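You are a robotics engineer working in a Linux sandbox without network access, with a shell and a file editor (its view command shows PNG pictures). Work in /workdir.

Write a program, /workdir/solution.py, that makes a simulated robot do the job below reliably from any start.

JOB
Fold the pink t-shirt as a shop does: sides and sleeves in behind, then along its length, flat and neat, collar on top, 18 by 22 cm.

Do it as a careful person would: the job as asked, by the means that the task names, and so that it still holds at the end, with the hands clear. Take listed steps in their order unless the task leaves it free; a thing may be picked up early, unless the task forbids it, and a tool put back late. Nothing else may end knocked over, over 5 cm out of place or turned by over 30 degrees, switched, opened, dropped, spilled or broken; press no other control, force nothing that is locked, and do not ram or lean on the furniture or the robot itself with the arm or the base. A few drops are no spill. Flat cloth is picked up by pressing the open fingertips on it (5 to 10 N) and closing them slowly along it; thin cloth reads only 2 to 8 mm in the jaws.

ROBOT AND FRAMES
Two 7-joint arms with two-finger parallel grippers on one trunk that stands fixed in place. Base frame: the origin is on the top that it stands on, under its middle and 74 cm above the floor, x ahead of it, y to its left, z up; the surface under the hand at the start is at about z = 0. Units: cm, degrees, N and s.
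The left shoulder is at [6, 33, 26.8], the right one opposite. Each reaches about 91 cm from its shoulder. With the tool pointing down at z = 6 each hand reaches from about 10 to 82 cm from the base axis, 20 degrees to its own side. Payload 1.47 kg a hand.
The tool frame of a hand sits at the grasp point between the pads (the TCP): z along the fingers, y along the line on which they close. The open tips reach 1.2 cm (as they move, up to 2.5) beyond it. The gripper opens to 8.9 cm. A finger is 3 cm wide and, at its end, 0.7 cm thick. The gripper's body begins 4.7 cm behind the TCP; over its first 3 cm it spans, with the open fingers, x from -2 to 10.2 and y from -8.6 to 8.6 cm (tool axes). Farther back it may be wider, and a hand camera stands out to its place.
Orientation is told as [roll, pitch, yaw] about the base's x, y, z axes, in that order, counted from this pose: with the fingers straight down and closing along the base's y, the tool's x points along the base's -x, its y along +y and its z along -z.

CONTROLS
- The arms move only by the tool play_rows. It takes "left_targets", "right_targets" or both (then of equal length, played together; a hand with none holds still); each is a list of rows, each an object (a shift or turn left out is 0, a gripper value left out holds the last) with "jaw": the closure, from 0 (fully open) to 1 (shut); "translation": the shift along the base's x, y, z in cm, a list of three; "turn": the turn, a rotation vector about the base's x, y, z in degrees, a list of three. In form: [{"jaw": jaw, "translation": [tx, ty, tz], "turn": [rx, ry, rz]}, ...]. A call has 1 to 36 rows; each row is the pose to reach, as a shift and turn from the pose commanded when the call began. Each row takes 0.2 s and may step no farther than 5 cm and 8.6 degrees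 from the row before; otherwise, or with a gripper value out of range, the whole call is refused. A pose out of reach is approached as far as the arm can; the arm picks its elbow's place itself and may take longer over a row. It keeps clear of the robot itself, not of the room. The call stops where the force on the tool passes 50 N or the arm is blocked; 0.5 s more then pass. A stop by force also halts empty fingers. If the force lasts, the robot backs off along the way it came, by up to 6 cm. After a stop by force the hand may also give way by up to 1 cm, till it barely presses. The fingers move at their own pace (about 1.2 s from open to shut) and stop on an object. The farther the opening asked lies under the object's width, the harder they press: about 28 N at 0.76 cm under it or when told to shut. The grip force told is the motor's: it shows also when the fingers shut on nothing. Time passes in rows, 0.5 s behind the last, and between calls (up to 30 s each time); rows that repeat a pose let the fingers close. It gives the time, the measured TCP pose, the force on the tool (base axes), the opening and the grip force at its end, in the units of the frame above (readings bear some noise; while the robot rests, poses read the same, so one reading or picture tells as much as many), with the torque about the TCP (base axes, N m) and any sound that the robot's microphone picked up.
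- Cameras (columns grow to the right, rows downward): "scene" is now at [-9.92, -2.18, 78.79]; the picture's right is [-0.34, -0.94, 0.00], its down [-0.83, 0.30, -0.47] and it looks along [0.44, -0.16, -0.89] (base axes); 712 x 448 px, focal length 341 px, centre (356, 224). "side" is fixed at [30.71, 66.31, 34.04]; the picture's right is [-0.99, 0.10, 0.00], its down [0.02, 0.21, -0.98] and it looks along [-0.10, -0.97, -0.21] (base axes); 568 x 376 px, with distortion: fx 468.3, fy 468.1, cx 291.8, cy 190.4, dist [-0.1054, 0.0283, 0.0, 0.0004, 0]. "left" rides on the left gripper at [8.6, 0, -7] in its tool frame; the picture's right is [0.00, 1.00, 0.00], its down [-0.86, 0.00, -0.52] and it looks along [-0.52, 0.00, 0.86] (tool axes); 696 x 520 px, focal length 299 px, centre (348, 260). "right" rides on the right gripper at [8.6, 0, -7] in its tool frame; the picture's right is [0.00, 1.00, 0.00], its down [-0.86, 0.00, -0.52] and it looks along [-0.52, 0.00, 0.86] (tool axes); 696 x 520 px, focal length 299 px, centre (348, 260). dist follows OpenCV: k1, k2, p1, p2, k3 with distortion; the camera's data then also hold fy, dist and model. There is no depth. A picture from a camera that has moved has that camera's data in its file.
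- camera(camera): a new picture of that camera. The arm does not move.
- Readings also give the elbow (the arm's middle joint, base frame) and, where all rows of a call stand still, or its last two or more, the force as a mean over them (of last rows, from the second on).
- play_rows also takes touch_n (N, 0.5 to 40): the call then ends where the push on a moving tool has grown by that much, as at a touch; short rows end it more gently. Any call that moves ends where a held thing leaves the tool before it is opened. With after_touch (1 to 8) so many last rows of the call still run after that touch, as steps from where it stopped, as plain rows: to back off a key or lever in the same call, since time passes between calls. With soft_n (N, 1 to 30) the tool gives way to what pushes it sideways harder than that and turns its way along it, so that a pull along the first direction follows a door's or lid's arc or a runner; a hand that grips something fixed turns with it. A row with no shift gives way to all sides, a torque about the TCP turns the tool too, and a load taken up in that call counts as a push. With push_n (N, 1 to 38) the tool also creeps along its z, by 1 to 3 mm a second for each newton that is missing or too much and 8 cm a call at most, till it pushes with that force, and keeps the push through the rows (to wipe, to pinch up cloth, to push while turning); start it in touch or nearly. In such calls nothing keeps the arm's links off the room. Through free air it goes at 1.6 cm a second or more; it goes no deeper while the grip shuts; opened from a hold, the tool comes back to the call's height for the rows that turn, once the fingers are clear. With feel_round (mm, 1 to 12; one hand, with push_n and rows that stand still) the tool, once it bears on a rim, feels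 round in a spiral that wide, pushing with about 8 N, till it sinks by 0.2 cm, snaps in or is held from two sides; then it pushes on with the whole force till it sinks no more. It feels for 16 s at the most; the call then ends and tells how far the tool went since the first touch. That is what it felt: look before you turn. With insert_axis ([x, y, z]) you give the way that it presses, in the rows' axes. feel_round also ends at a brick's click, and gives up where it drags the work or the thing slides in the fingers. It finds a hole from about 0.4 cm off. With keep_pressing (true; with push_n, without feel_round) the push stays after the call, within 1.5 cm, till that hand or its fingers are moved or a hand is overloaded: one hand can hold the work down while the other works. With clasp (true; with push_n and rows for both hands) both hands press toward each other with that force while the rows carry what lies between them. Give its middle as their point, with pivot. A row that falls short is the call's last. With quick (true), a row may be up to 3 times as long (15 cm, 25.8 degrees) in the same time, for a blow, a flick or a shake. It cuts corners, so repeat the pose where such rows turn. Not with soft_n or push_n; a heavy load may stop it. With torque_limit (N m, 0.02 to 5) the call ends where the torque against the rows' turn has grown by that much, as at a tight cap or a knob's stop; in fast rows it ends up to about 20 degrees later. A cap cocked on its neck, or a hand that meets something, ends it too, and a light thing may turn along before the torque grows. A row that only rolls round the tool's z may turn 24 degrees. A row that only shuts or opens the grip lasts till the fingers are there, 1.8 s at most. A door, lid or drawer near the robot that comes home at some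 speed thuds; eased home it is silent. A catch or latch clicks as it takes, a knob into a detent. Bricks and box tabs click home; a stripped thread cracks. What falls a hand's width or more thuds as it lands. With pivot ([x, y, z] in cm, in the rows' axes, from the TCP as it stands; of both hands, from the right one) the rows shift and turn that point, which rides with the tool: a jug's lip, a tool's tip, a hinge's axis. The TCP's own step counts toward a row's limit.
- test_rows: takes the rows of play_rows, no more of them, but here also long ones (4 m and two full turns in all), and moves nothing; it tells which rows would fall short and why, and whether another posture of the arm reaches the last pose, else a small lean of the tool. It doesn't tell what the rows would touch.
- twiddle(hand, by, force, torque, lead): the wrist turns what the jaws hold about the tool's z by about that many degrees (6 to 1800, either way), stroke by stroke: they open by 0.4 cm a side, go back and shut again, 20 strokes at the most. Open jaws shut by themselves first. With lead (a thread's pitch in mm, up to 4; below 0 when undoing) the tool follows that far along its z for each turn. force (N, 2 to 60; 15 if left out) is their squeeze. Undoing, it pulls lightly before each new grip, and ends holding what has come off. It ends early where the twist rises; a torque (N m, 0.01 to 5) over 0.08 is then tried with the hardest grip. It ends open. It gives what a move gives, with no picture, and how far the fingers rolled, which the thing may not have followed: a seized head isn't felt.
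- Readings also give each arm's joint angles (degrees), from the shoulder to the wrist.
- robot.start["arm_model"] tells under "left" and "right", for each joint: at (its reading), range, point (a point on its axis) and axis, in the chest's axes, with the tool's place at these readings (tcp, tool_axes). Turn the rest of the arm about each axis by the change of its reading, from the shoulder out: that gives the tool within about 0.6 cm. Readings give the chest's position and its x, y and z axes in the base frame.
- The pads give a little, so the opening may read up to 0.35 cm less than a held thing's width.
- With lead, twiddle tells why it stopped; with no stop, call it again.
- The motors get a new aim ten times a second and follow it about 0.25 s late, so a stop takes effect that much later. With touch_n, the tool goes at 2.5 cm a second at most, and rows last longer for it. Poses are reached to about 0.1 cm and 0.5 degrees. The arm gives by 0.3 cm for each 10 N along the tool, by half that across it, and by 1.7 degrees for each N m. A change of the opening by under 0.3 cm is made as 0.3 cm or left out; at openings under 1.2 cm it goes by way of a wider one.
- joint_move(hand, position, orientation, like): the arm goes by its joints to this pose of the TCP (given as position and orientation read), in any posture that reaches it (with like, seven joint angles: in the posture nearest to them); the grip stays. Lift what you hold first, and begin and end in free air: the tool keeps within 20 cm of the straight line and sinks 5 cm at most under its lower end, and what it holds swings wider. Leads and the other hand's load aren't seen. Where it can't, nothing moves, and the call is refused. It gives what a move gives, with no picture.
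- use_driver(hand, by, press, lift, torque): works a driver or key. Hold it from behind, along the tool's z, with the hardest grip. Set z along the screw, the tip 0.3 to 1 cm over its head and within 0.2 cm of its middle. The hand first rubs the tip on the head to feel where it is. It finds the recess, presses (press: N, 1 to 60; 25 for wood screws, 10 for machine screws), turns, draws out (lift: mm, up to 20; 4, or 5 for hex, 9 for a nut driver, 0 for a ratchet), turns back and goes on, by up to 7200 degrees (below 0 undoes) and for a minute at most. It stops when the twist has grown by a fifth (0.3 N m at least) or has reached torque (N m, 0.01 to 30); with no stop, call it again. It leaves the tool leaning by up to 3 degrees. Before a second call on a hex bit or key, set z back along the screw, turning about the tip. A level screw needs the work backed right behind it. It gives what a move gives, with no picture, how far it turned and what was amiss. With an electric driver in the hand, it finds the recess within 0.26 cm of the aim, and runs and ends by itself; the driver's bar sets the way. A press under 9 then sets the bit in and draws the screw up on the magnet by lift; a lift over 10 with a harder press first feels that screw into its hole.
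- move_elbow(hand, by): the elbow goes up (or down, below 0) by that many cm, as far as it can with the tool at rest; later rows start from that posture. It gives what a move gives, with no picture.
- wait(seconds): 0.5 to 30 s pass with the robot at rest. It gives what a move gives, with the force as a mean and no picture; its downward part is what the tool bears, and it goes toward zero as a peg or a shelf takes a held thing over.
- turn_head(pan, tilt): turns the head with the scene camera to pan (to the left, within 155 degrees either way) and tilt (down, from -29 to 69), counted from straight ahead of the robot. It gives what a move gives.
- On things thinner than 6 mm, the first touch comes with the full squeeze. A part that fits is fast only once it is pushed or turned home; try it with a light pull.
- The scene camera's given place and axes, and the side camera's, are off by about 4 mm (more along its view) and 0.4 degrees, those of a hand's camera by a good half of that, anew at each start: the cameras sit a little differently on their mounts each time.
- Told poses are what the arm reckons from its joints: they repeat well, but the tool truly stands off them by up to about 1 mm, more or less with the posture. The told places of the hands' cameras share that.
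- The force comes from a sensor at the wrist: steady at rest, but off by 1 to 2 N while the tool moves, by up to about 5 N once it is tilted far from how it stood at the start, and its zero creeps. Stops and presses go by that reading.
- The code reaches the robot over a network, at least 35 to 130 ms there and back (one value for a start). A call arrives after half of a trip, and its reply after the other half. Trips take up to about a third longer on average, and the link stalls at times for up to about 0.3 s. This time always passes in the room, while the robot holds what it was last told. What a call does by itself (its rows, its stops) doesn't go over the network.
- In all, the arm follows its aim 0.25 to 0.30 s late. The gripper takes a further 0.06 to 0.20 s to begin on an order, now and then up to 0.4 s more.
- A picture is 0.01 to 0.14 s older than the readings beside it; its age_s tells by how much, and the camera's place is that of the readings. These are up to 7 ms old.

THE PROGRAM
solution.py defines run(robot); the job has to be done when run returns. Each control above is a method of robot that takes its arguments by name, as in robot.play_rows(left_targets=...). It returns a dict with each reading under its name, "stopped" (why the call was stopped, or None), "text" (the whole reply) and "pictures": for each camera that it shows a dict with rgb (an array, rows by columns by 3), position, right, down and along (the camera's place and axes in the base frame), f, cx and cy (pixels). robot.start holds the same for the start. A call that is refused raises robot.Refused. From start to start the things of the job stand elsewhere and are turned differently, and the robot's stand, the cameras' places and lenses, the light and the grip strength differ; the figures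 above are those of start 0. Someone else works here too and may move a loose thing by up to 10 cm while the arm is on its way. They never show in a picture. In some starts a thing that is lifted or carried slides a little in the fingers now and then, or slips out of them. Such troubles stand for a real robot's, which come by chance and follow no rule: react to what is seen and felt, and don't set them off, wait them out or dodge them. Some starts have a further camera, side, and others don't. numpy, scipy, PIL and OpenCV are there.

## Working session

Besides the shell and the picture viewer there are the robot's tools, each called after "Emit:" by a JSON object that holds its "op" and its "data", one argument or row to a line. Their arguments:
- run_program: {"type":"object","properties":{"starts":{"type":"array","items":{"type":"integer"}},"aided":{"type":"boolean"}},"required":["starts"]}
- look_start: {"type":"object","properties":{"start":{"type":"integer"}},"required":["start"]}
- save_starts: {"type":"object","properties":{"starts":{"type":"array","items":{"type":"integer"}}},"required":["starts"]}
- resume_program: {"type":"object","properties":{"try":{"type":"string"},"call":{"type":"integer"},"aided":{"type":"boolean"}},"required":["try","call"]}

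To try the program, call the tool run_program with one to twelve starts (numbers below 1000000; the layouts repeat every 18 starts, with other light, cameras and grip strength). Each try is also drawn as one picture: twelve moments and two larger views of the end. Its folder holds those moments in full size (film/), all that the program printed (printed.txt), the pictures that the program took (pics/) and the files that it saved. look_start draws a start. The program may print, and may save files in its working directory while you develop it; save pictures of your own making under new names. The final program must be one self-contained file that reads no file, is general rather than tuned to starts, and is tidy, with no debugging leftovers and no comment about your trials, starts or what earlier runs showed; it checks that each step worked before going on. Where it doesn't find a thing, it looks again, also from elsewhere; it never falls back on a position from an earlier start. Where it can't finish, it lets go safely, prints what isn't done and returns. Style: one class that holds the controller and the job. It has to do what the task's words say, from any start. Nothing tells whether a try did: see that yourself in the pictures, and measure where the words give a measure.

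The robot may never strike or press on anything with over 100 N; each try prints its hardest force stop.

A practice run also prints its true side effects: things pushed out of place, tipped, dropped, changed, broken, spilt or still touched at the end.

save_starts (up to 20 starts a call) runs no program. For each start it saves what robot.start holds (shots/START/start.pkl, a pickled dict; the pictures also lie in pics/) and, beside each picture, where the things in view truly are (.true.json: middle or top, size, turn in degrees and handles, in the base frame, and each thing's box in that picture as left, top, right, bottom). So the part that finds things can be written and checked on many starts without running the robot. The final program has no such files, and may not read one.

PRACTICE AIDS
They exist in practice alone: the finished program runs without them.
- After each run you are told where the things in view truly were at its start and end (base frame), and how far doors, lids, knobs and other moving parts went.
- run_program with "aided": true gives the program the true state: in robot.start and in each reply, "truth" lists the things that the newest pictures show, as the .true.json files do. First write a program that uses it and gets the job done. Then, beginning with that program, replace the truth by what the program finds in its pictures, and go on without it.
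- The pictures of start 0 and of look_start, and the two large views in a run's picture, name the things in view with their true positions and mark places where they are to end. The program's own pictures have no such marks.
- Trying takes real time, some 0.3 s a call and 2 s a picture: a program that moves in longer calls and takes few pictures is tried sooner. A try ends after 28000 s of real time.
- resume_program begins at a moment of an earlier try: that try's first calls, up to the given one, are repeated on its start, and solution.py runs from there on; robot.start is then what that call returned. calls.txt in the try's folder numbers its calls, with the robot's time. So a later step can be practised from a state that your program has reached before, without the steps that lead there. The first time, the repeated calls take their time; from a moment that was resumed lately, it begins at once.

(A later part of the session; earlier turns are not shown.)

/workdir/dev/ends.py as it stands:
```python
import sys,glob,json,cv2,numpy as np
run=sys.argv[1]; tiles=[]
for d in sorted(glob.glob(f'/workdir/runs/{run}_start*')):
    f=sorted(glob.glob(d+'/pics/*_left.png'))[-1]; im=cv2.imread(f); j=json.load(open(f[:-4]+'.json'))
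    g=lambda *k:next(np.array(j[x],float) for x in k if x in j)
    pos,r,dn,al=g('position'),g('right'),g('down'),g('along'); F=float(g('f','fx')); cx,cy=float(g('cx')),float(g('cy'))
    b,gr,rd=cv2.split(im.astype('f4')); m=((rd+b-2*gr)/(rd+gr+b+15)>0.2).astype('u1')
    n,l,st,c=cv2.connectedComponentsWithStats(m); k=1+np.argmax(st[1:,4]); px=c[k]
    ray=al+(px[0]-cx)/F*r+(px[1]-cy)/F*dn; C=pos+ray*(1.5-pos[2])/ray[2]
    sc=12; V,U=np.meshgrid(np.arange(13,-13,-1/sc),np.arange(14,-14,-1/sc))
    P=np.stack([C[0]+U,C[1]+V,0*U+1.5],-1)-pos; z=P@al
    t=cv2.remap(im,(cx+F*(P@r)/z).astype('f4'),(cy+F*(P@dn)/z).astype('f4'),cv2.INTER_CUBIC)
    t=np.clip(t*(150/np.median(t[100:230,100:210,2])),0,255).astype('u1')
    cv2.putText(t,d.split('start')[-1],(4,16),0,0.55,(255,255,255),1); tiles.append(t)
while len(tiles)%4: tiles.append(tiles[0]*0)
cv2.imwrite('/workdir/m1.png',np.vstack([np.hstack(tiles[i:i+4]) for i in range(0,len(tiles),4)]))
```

View /workdir/m1.png

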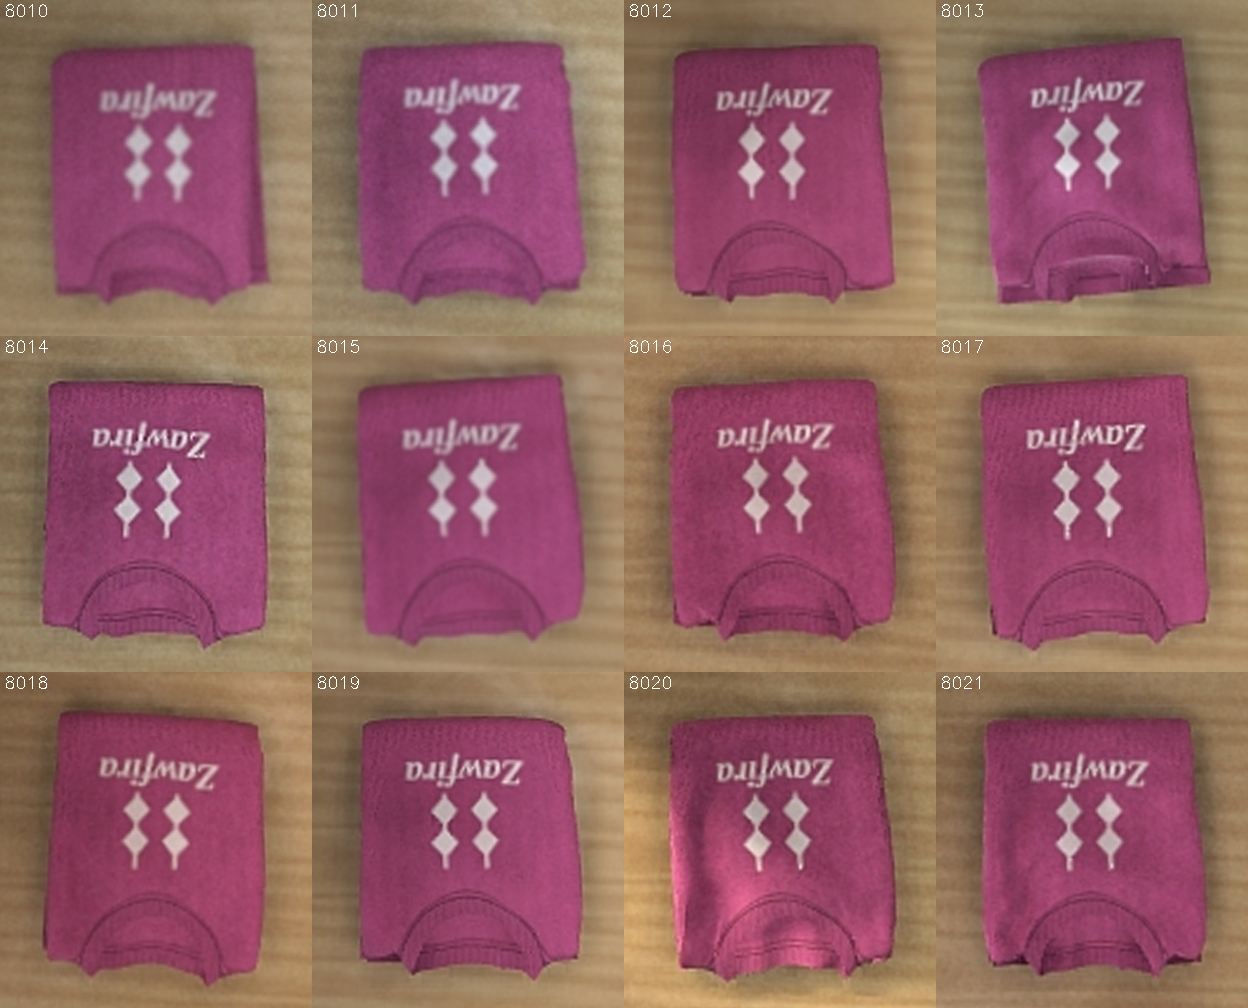

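Emit:
{"op": "run_program", "data": {
  "starts": [8022,8023,8024,8025,8026,8027,8028,8029,8030,8031,8032,8033]
}}

```text
start 8022: the program ran to its end; ended at 198 s after 113 calls; force stops 0; side effects: none; picture: runs/047_start8022/film.png
truly, at the start (base frame, cm): pink t-shirt middle [40.2, 2.2, 0.2], its own corners (two of the hem, then the upper outer ends) [[14.3, -9.7, 0.2], [20.7, 23.0, 0.2], [56.4, 24.7, 0.3], [46.6, -24.8, 0.3]], the middle of its top edge [60.1, -1.8, 0.2], 100% lying open
truly, at the end (base frame, cm): pink t-shirt middle [29.2, -0.2, 1.1], its own corners (two of the hem, then the upper outer ends) [[18.8, -3.3, 1.1], [19.5, 2.5, 1.7], [25.5, -6.2, 1.4], [27.1, 3.6, 0.9]], the middle of its top edge [18.4, 1.4, 1.3], 27% lying open
The packet measures 19.2 by 21.7 cm and fills 93% of that rectangle.
The shirt is folded.

start 8023: the program ran to its end; ended at 199 s after 113 calls; force stops 0; side effects: none; picture: runs/047_start8023/film.png
truly, at the start (base frame, cm): pink t-shirt middle [30.8, -6.7, 0.2], its own corners (two of the hem, then the upper outer ends) [[6.2, -21.0, 0.2], [9.4, 12.1, 0.2], [44.7, 17.4, 0.3], [39.8, -32.9, 0.3]], the middle of its top edge [51.0, -8.6, 0.2], 100% lying open
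truly, at the end (base frame, cm): pink t-shirt middle [29.5, 0.9, 1.1], its own corners (two of the hem, then the upper outer ends) [[19.4, -3.0, 1.0], [18.9, 2.9, 1.5], [27.4, -5.7, 1.4], [27.8, 5.3, 0.9]], the middle of its top edge [18.9, 1.3, 1.2], 27% lying open
The packet measures 18.4 by 21.9 cm and fills 93% of that rectangle.
The shirt is folded.

start 8024: the program ran to its end; ended at 193 s after 113 calls; force stops 0; side effects: none; picture: runs/047_start8024/film.png
truly, at the start (base frame, cm): pink t-shirt middle [48.2, 1.8, 0.2], its own corners (two of the hem, then the upper outer ends) [[25.8, -15.8, 0.2], [24.4, 17.4, 0.2], [58.6, 27.5, 0.3], [60.7, -22.8, 0.2]], the middle of its top edge [68.5, 2.7, 0.2], 100% lying open
truly, at the end (base frame, cm): pink t-shirt middle [30.4, 0.7, 1.2], its own corners (two of the hem, then the upper outer ends) [[19.2, -2.6, 1.8], [19.8, 2.5, 1.7], [27.5, -5.3, 1.6], [28.8, 5.9, 0.9]], the middle of its top edge [20.2, 0.6, 1.4], 27% lying open
The packet measures 18.5 by 21.4 cm and fills 93% of that rectangle.
The shirt is folded.

start 8025: the program ran to its end; ended at 205 s after 113 calls; force stops 0; side effects: none; picture: runs/047_start8025/film.png
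truly, at the start (base frame, cm): pink t-shirt middle [44.6, -7.1, 0.2], its own corners (two of the hem, then the upper outer ends) [[28.0, -30.3, 0.2], [17.3, 1.2, 0.2], [47.4, 20.5, 0.3], [63.5, -27.3, 0.3]], the middle of its top edge [63.8, -0.6, 0.2], 100% lying open
truly, at the end (base frame, cm): pink t-shirt middle [28.8, 1.2, 1.2], its own corners (two of the hem, then the upper outer ends) [[18.8, -1.3, 0.8], [18.8, 2.4, 1.7], [26.1, -5.1, 1.6], [29.6, 3.1, 1.5]], the middle of its top edge [18.0, 1.3, 1.4], 26% lying open
The packet measures 18.4 by 21.9 cm and fills 92% of that rectangle.
The shirt is folded.

start 8026: the program ran to its end; ended at 203 s after 113 calls; force stops 0; side effects: none; picture: runs/047_start8026/film.png
truly, at the start (base frame, cm): pink t-shirt middle [39.2, -3.8, 0.2], its own corners (two of the hem, then the upper outer ends) [[18.3, -23.2, 0.2], [14.1, 9.8, 0.2], [47.4, 22.7, 0.3], [53.8, -27.4, 0.3]], the middle of its top edge [59.3, -1.3, 0.2], 100% lying open
truly, at the end (base frame, cm): pink t-shirt middle [29.6, 0.5, 1.3], its own corners (two of the hem, then the upper outer ends) [[18.8, -2.9, 1.7], [19.5, 2.4, 1.7], [27.0, -5.5, 1.7], [31.7, 1.8, 1.7]], the middle of its top edge [19.4, -0.1, 1.1], 25% lying open
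The packet measures 18.5 by 21.3 cm and fills 92% of that rectangle.
The shirt is folded.

start 8027: the program ran to its end; ended at 202 s after 113 calls; force stops 0; side effects: none; picture: runs/047_start8027/film.png
truly, at the start (base frame, cm): pink t-shirt middle [47.9, -4.6, 0.2], its own corners (two of the hem, then the upper outer ends) [[22.6, -17.7, 0.2], [27.4, 15.2, 0.2], [62.9, 18.7, 0.3], [55.6, -31.2, 0.3]], the middle of its top edge [68.0, -7.5, 0.2], 100% lying open
truly, at the end (base frame, cm): pink t-shirt middle [31.1, 0.2, 1.1], its own corners (two of the hem, then the upper outer ends) [[20.2, -2.7, 1.6], [20.9, 2.5, 1.6], [27.6, -5.9, 1.5], [30.2, 4.9, 0.9]], the middle of its top edge [21.7, 0.3, 0.6], 26% lying open
The packet measures 18.7 by 21.6 cm and fills 93% of that rectangle.
The shirt is folded.

start 8028: the program ran to its end; ended at 204 s after 113 calls; force stops 0; side effects: none; picture: runs/047_start8028/film.png
truly, at the start (base frame, cm): pink t-shirt middle [39.4, -8.0, 0.2], its own corners (two of the hem, then the upper outer ends) [[14.2, -21.4, 0.2], [18.7, 11.6, 0.2], [54.2, 15.5, 0.3], [47.4, -34.5, 0.3]], the middle of its top edge [59.5, -10.7, 0.2], 100% lying open
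truly, at the end (base frame, cm): pink t-shirt middle [29.8, 0.8, 1.2], its own corners (two of the hem, then the upper outer ends) [[18.9, -1.1, 1.4], [19.2, 2.4, 1.8], [27.0, -4.9, 1.4], [29.4, 4.8, 0.9]], the middle of its top edge [19.5, 1.2, 1.3], 25% lying open
The packet measures 18.6 by 21.4 cm and fills 93% of that rectangle.
The shirt is folded.

start 8029: the program ran to its end; ended at 198 s after 113 calls; force stops 0; side effects: none; picture: runs/047_start8029/film.png
truly, at the start (base frame, cm): pink t-shirt middle [47.9, -2.0, 0.2], its own corners (two of the hem, then the upper outer ends) [[23.6, -17.0, 0.2], [26.0, 16.2, 0.2], [61.2, 22.3, 0.3], [57.6, -28.0, 0.3]], the middle of its top edge [68.1, -3.5, 0.2], 100% lying open
truly, at the end (base frame, cm): pink t-shirt middle [30.6, 1.2, 1.2], its own corners (two of the hem, then the upper outer ends) [[20.1, -0.8, 1.4], [19.9, 4.3, 1.7], [27.4, -4.2, 1.6], [32.3, 2.5, 1.7]], the middle of its top edge [20.5, 0.9, 0.9], 27% lying open
The packet measures 18.5 by 21.5 cm and fills 93% of that rectangle.
The shirt is folded.

start 8030: the program ran to its end; ended at 198 s after 113 calls; force stops 0; side effects: none; picture: runs/047_start8030/film.png
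truly, at the start (base frame, cm): pink t-shirt middle [33.1, -1.6, 0.2], its own corners (two of the hem, then the upper outer ends) [[16.1, -24.5, 0.2], [6.0, 7.2, 0.2], [36.4, 25.9, 0.3], [51.7, -22.2, 0.3]], the middle of its top edge [52.4, 4.6, 0.2], 100% lying open
truly, at the end (base frame, cm): pink t-shirt middle [24.3, 0.8, 1.2], its own corners (two of the hem, then the upper outer ends) [[13.6, -1.2, 1.5], [14.1, 2.5, 1.7], [21.6, -5.4, 1.5], [22.8, 5.5, 0.9]], the middle of its top edge [13.8, 0.5, 1.8], 25% lying open
The packet measures 18.2 by 21.7 cm and fills 93% of that rectangle.
The shirt is folded.

start 8031: the program ran to its end; ended at 211 s after 113 calls; force stops 0; side effects: none; picture: runs/047_start8031/film.png
truly, at the start (base frame, cm): pink t-shirt middle [30.7, 7.2, 0.2], its own corners (two of the hem, then the upper outer ends) [[16.6, -17.6, 0.2], [2.7, 12.6, 0.2], [30.5, 34.9, 0.3], [51.6, -11.0, 0.2]], the middle of its top edge [49.1, 15.6, 0.2], 100% lying open
truly, at the end (base frame, cm): pink t-shirt middle [24.6, 0.9, 1.2], its own corners (two of the hem, then the upper outer ends) [[13.8, -3.0, 1.6], [13.9, 2.6, 1.6], [22.0, -5.2, 1.4], [26.1, 3.0, 0.7]], the middle of its top edge [14.5, 1.0, 1.3], 27% lying open
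The packet measures 18.7 by 21.1 cm and fills 94% of that rectangle.
The shirt is folded.

start 8032: the program ran to its end; ended at 198 s after 113 calls; force stops 0; side effects: none; picture: runs/047_start8032/film.png
truly, at the start (base frame, cm): pink t-shirt middle [40.7, -6.0, 0.2], its own corners (two of the hem, then the upper outer ends) [[14.8, -17.9, 0.2], [21.1, 14.7, 0.2], [56.8, 16.6, 0.3], [47.2, -33.0, 0.3]], the middle of its top edge [60.6, -9.9, 0.2], 100% lying open
truly, at the end (base frame, cm): pink t-shirt middle [29.7, 0.7, 1.2], its own corners (two of the hem, then the upper outer ends) [[19.6, -0.9, 1.1], [20.3, 2.8, 1.5], [26.4, -5.5, 1.7], [30.4, 2.4, 1.5]], the middle of its top edge [19.0, 1.2, 0.6], 25% lying open
The packet measures 18.5 by 21.4 cm and fills 92% of that rectangle.
The shirt is folded.

start 8033: the program ran to its end; ended at 207 s after 113 calls; force stops 0; side effects: none; picture: runs/047_start8033/film.png
truly, at the start (base frame, cm): pink t-shirt middle [47.1, -1.7, 0.2], its own corners (two of the hem, then the upper outer ends) [[20.2, -11.1, 0.2], [29.6, 20.9, 0.2], [65.3, 19.3, 0.3], [50.9, -29.1, 0.3]], the middle of its top edge [66.5, -7.4, 0.2], 100% lying open
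truly, at the end (base frame, cm): pink t-shirt middle [30.7, 0.9, 1.2], its own corners (two of the hem, then the upper outer ends) [[20.3, -0.9, 1.1], [20.9, 3.1, 1.6], [27.6, -5.0, 1.6], [33.0, 0.9, 1.2]], the middle of its top edge [20.2, 1.6, 1.4], 26% lying open
The packet measures 18.5 by 21.8 cm and fills 92% of that rectangle.
The shirt is folded.
```

```bash
cd /workdir; python3 dev/ends.py 047; cmp solution.py dev/core.py && cmp solution.py runs/047_start8033/solution.py && echo same; grep -nE "open\(|truth|start [0-9]|import " solution.py; grep -h "measures" runs/046_*/printed.txt runs/047_*/printed.txt | awk '{w=$4;l=$6; if(NR==1||w<a)a=w; if(w>b)b=w; if(NR==1||l<c)c=l; if(l>d)d=l} END{print NR,a,b,c,d}'; grep -lE "again|Stopped" runs/046_*/printed.txt runs/047_*/printed.txt | wc -l
```

```text
same
10:from contextlib import suppress
12:import cv2
13:import numpy as np
14:from scipy.optimize import minimize
15:from scipy.spatial.transform import Rotation
24 17.7 19.2 21.0 22.2
0
```

View /workdir/m1.png

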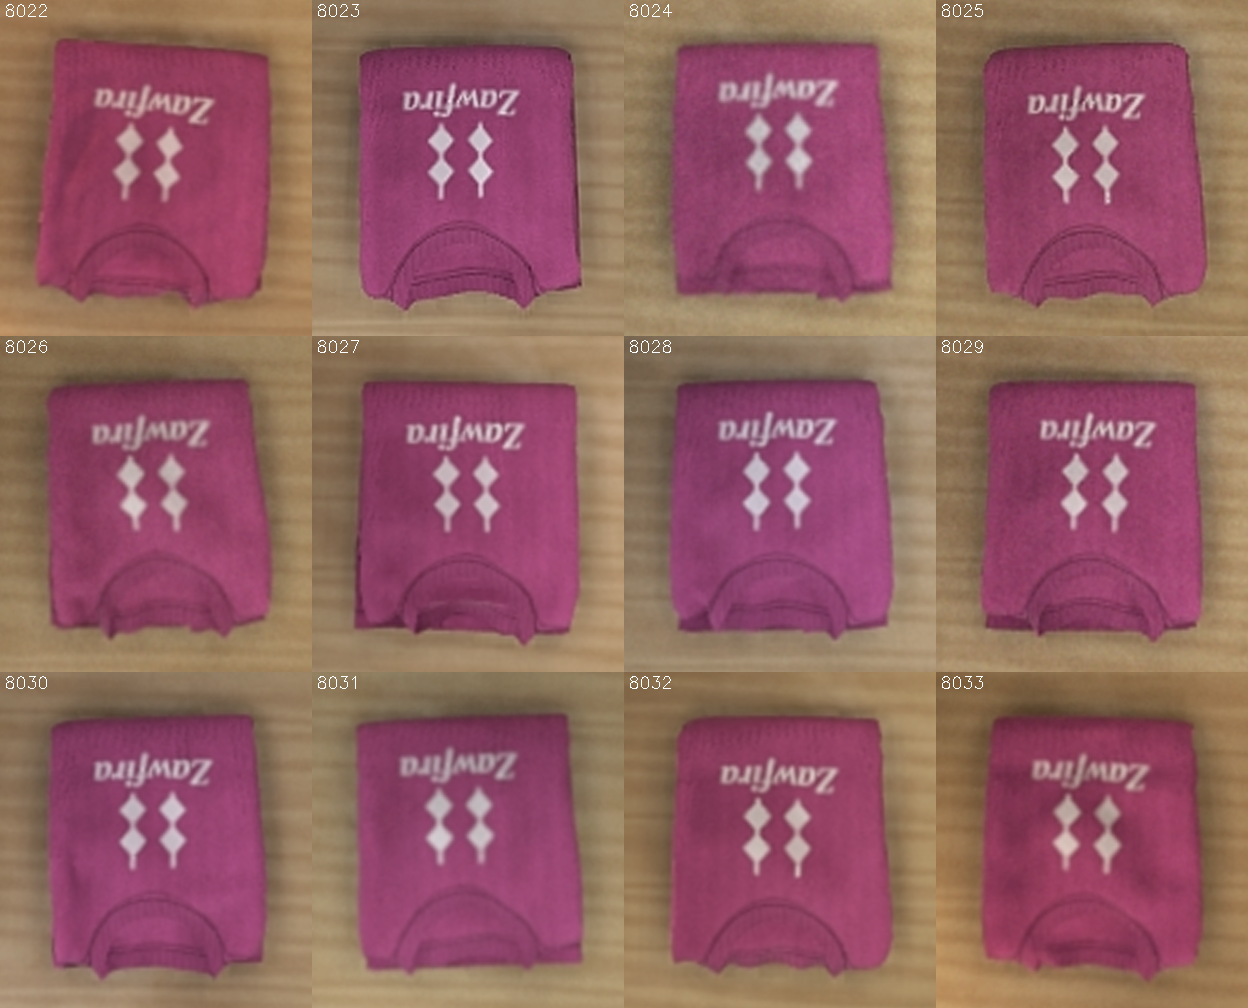

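View /workdir/runs/047_start8031/film.png

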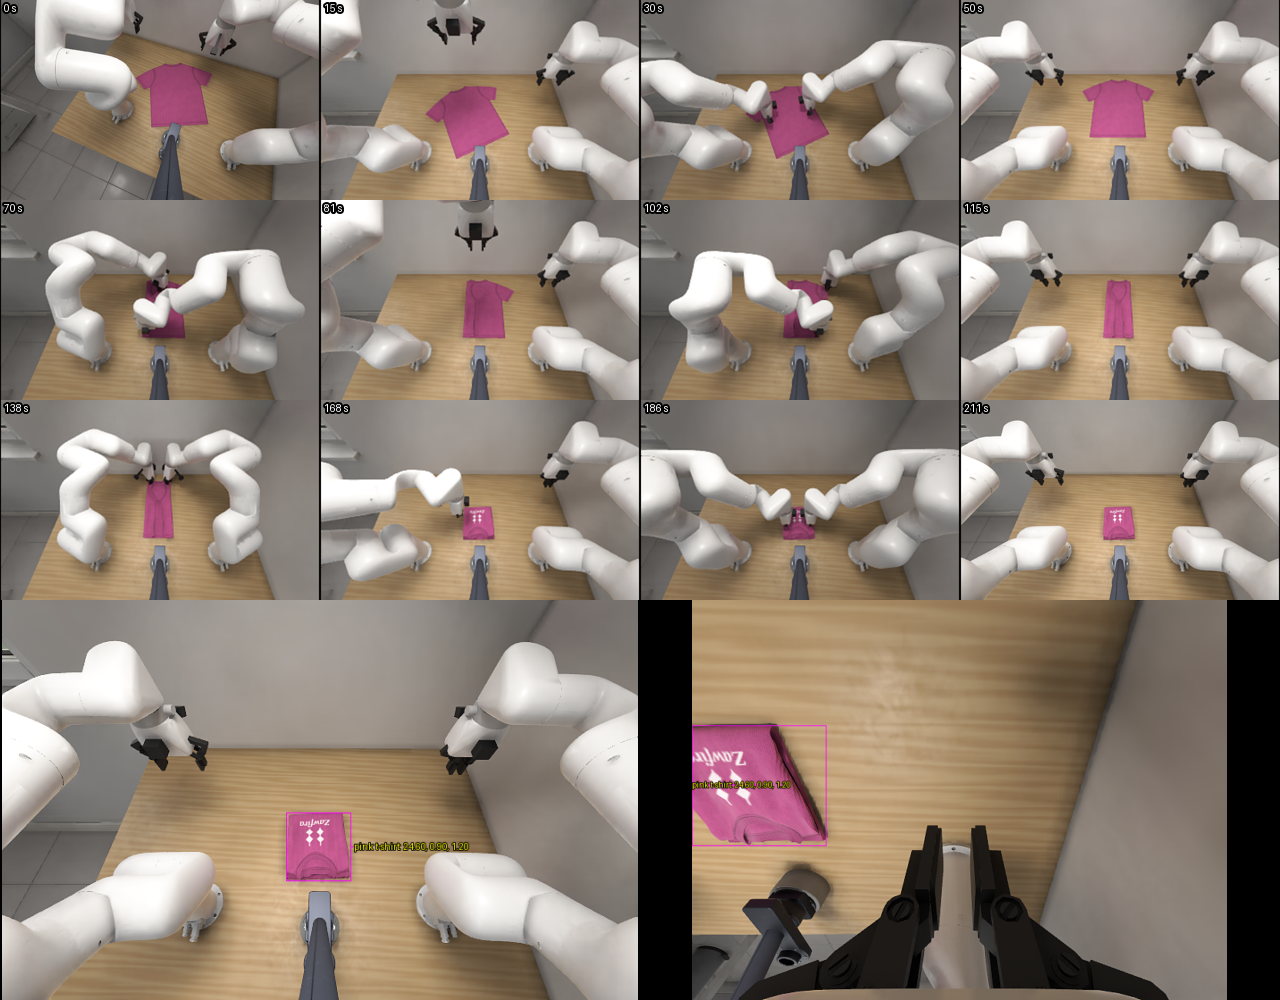

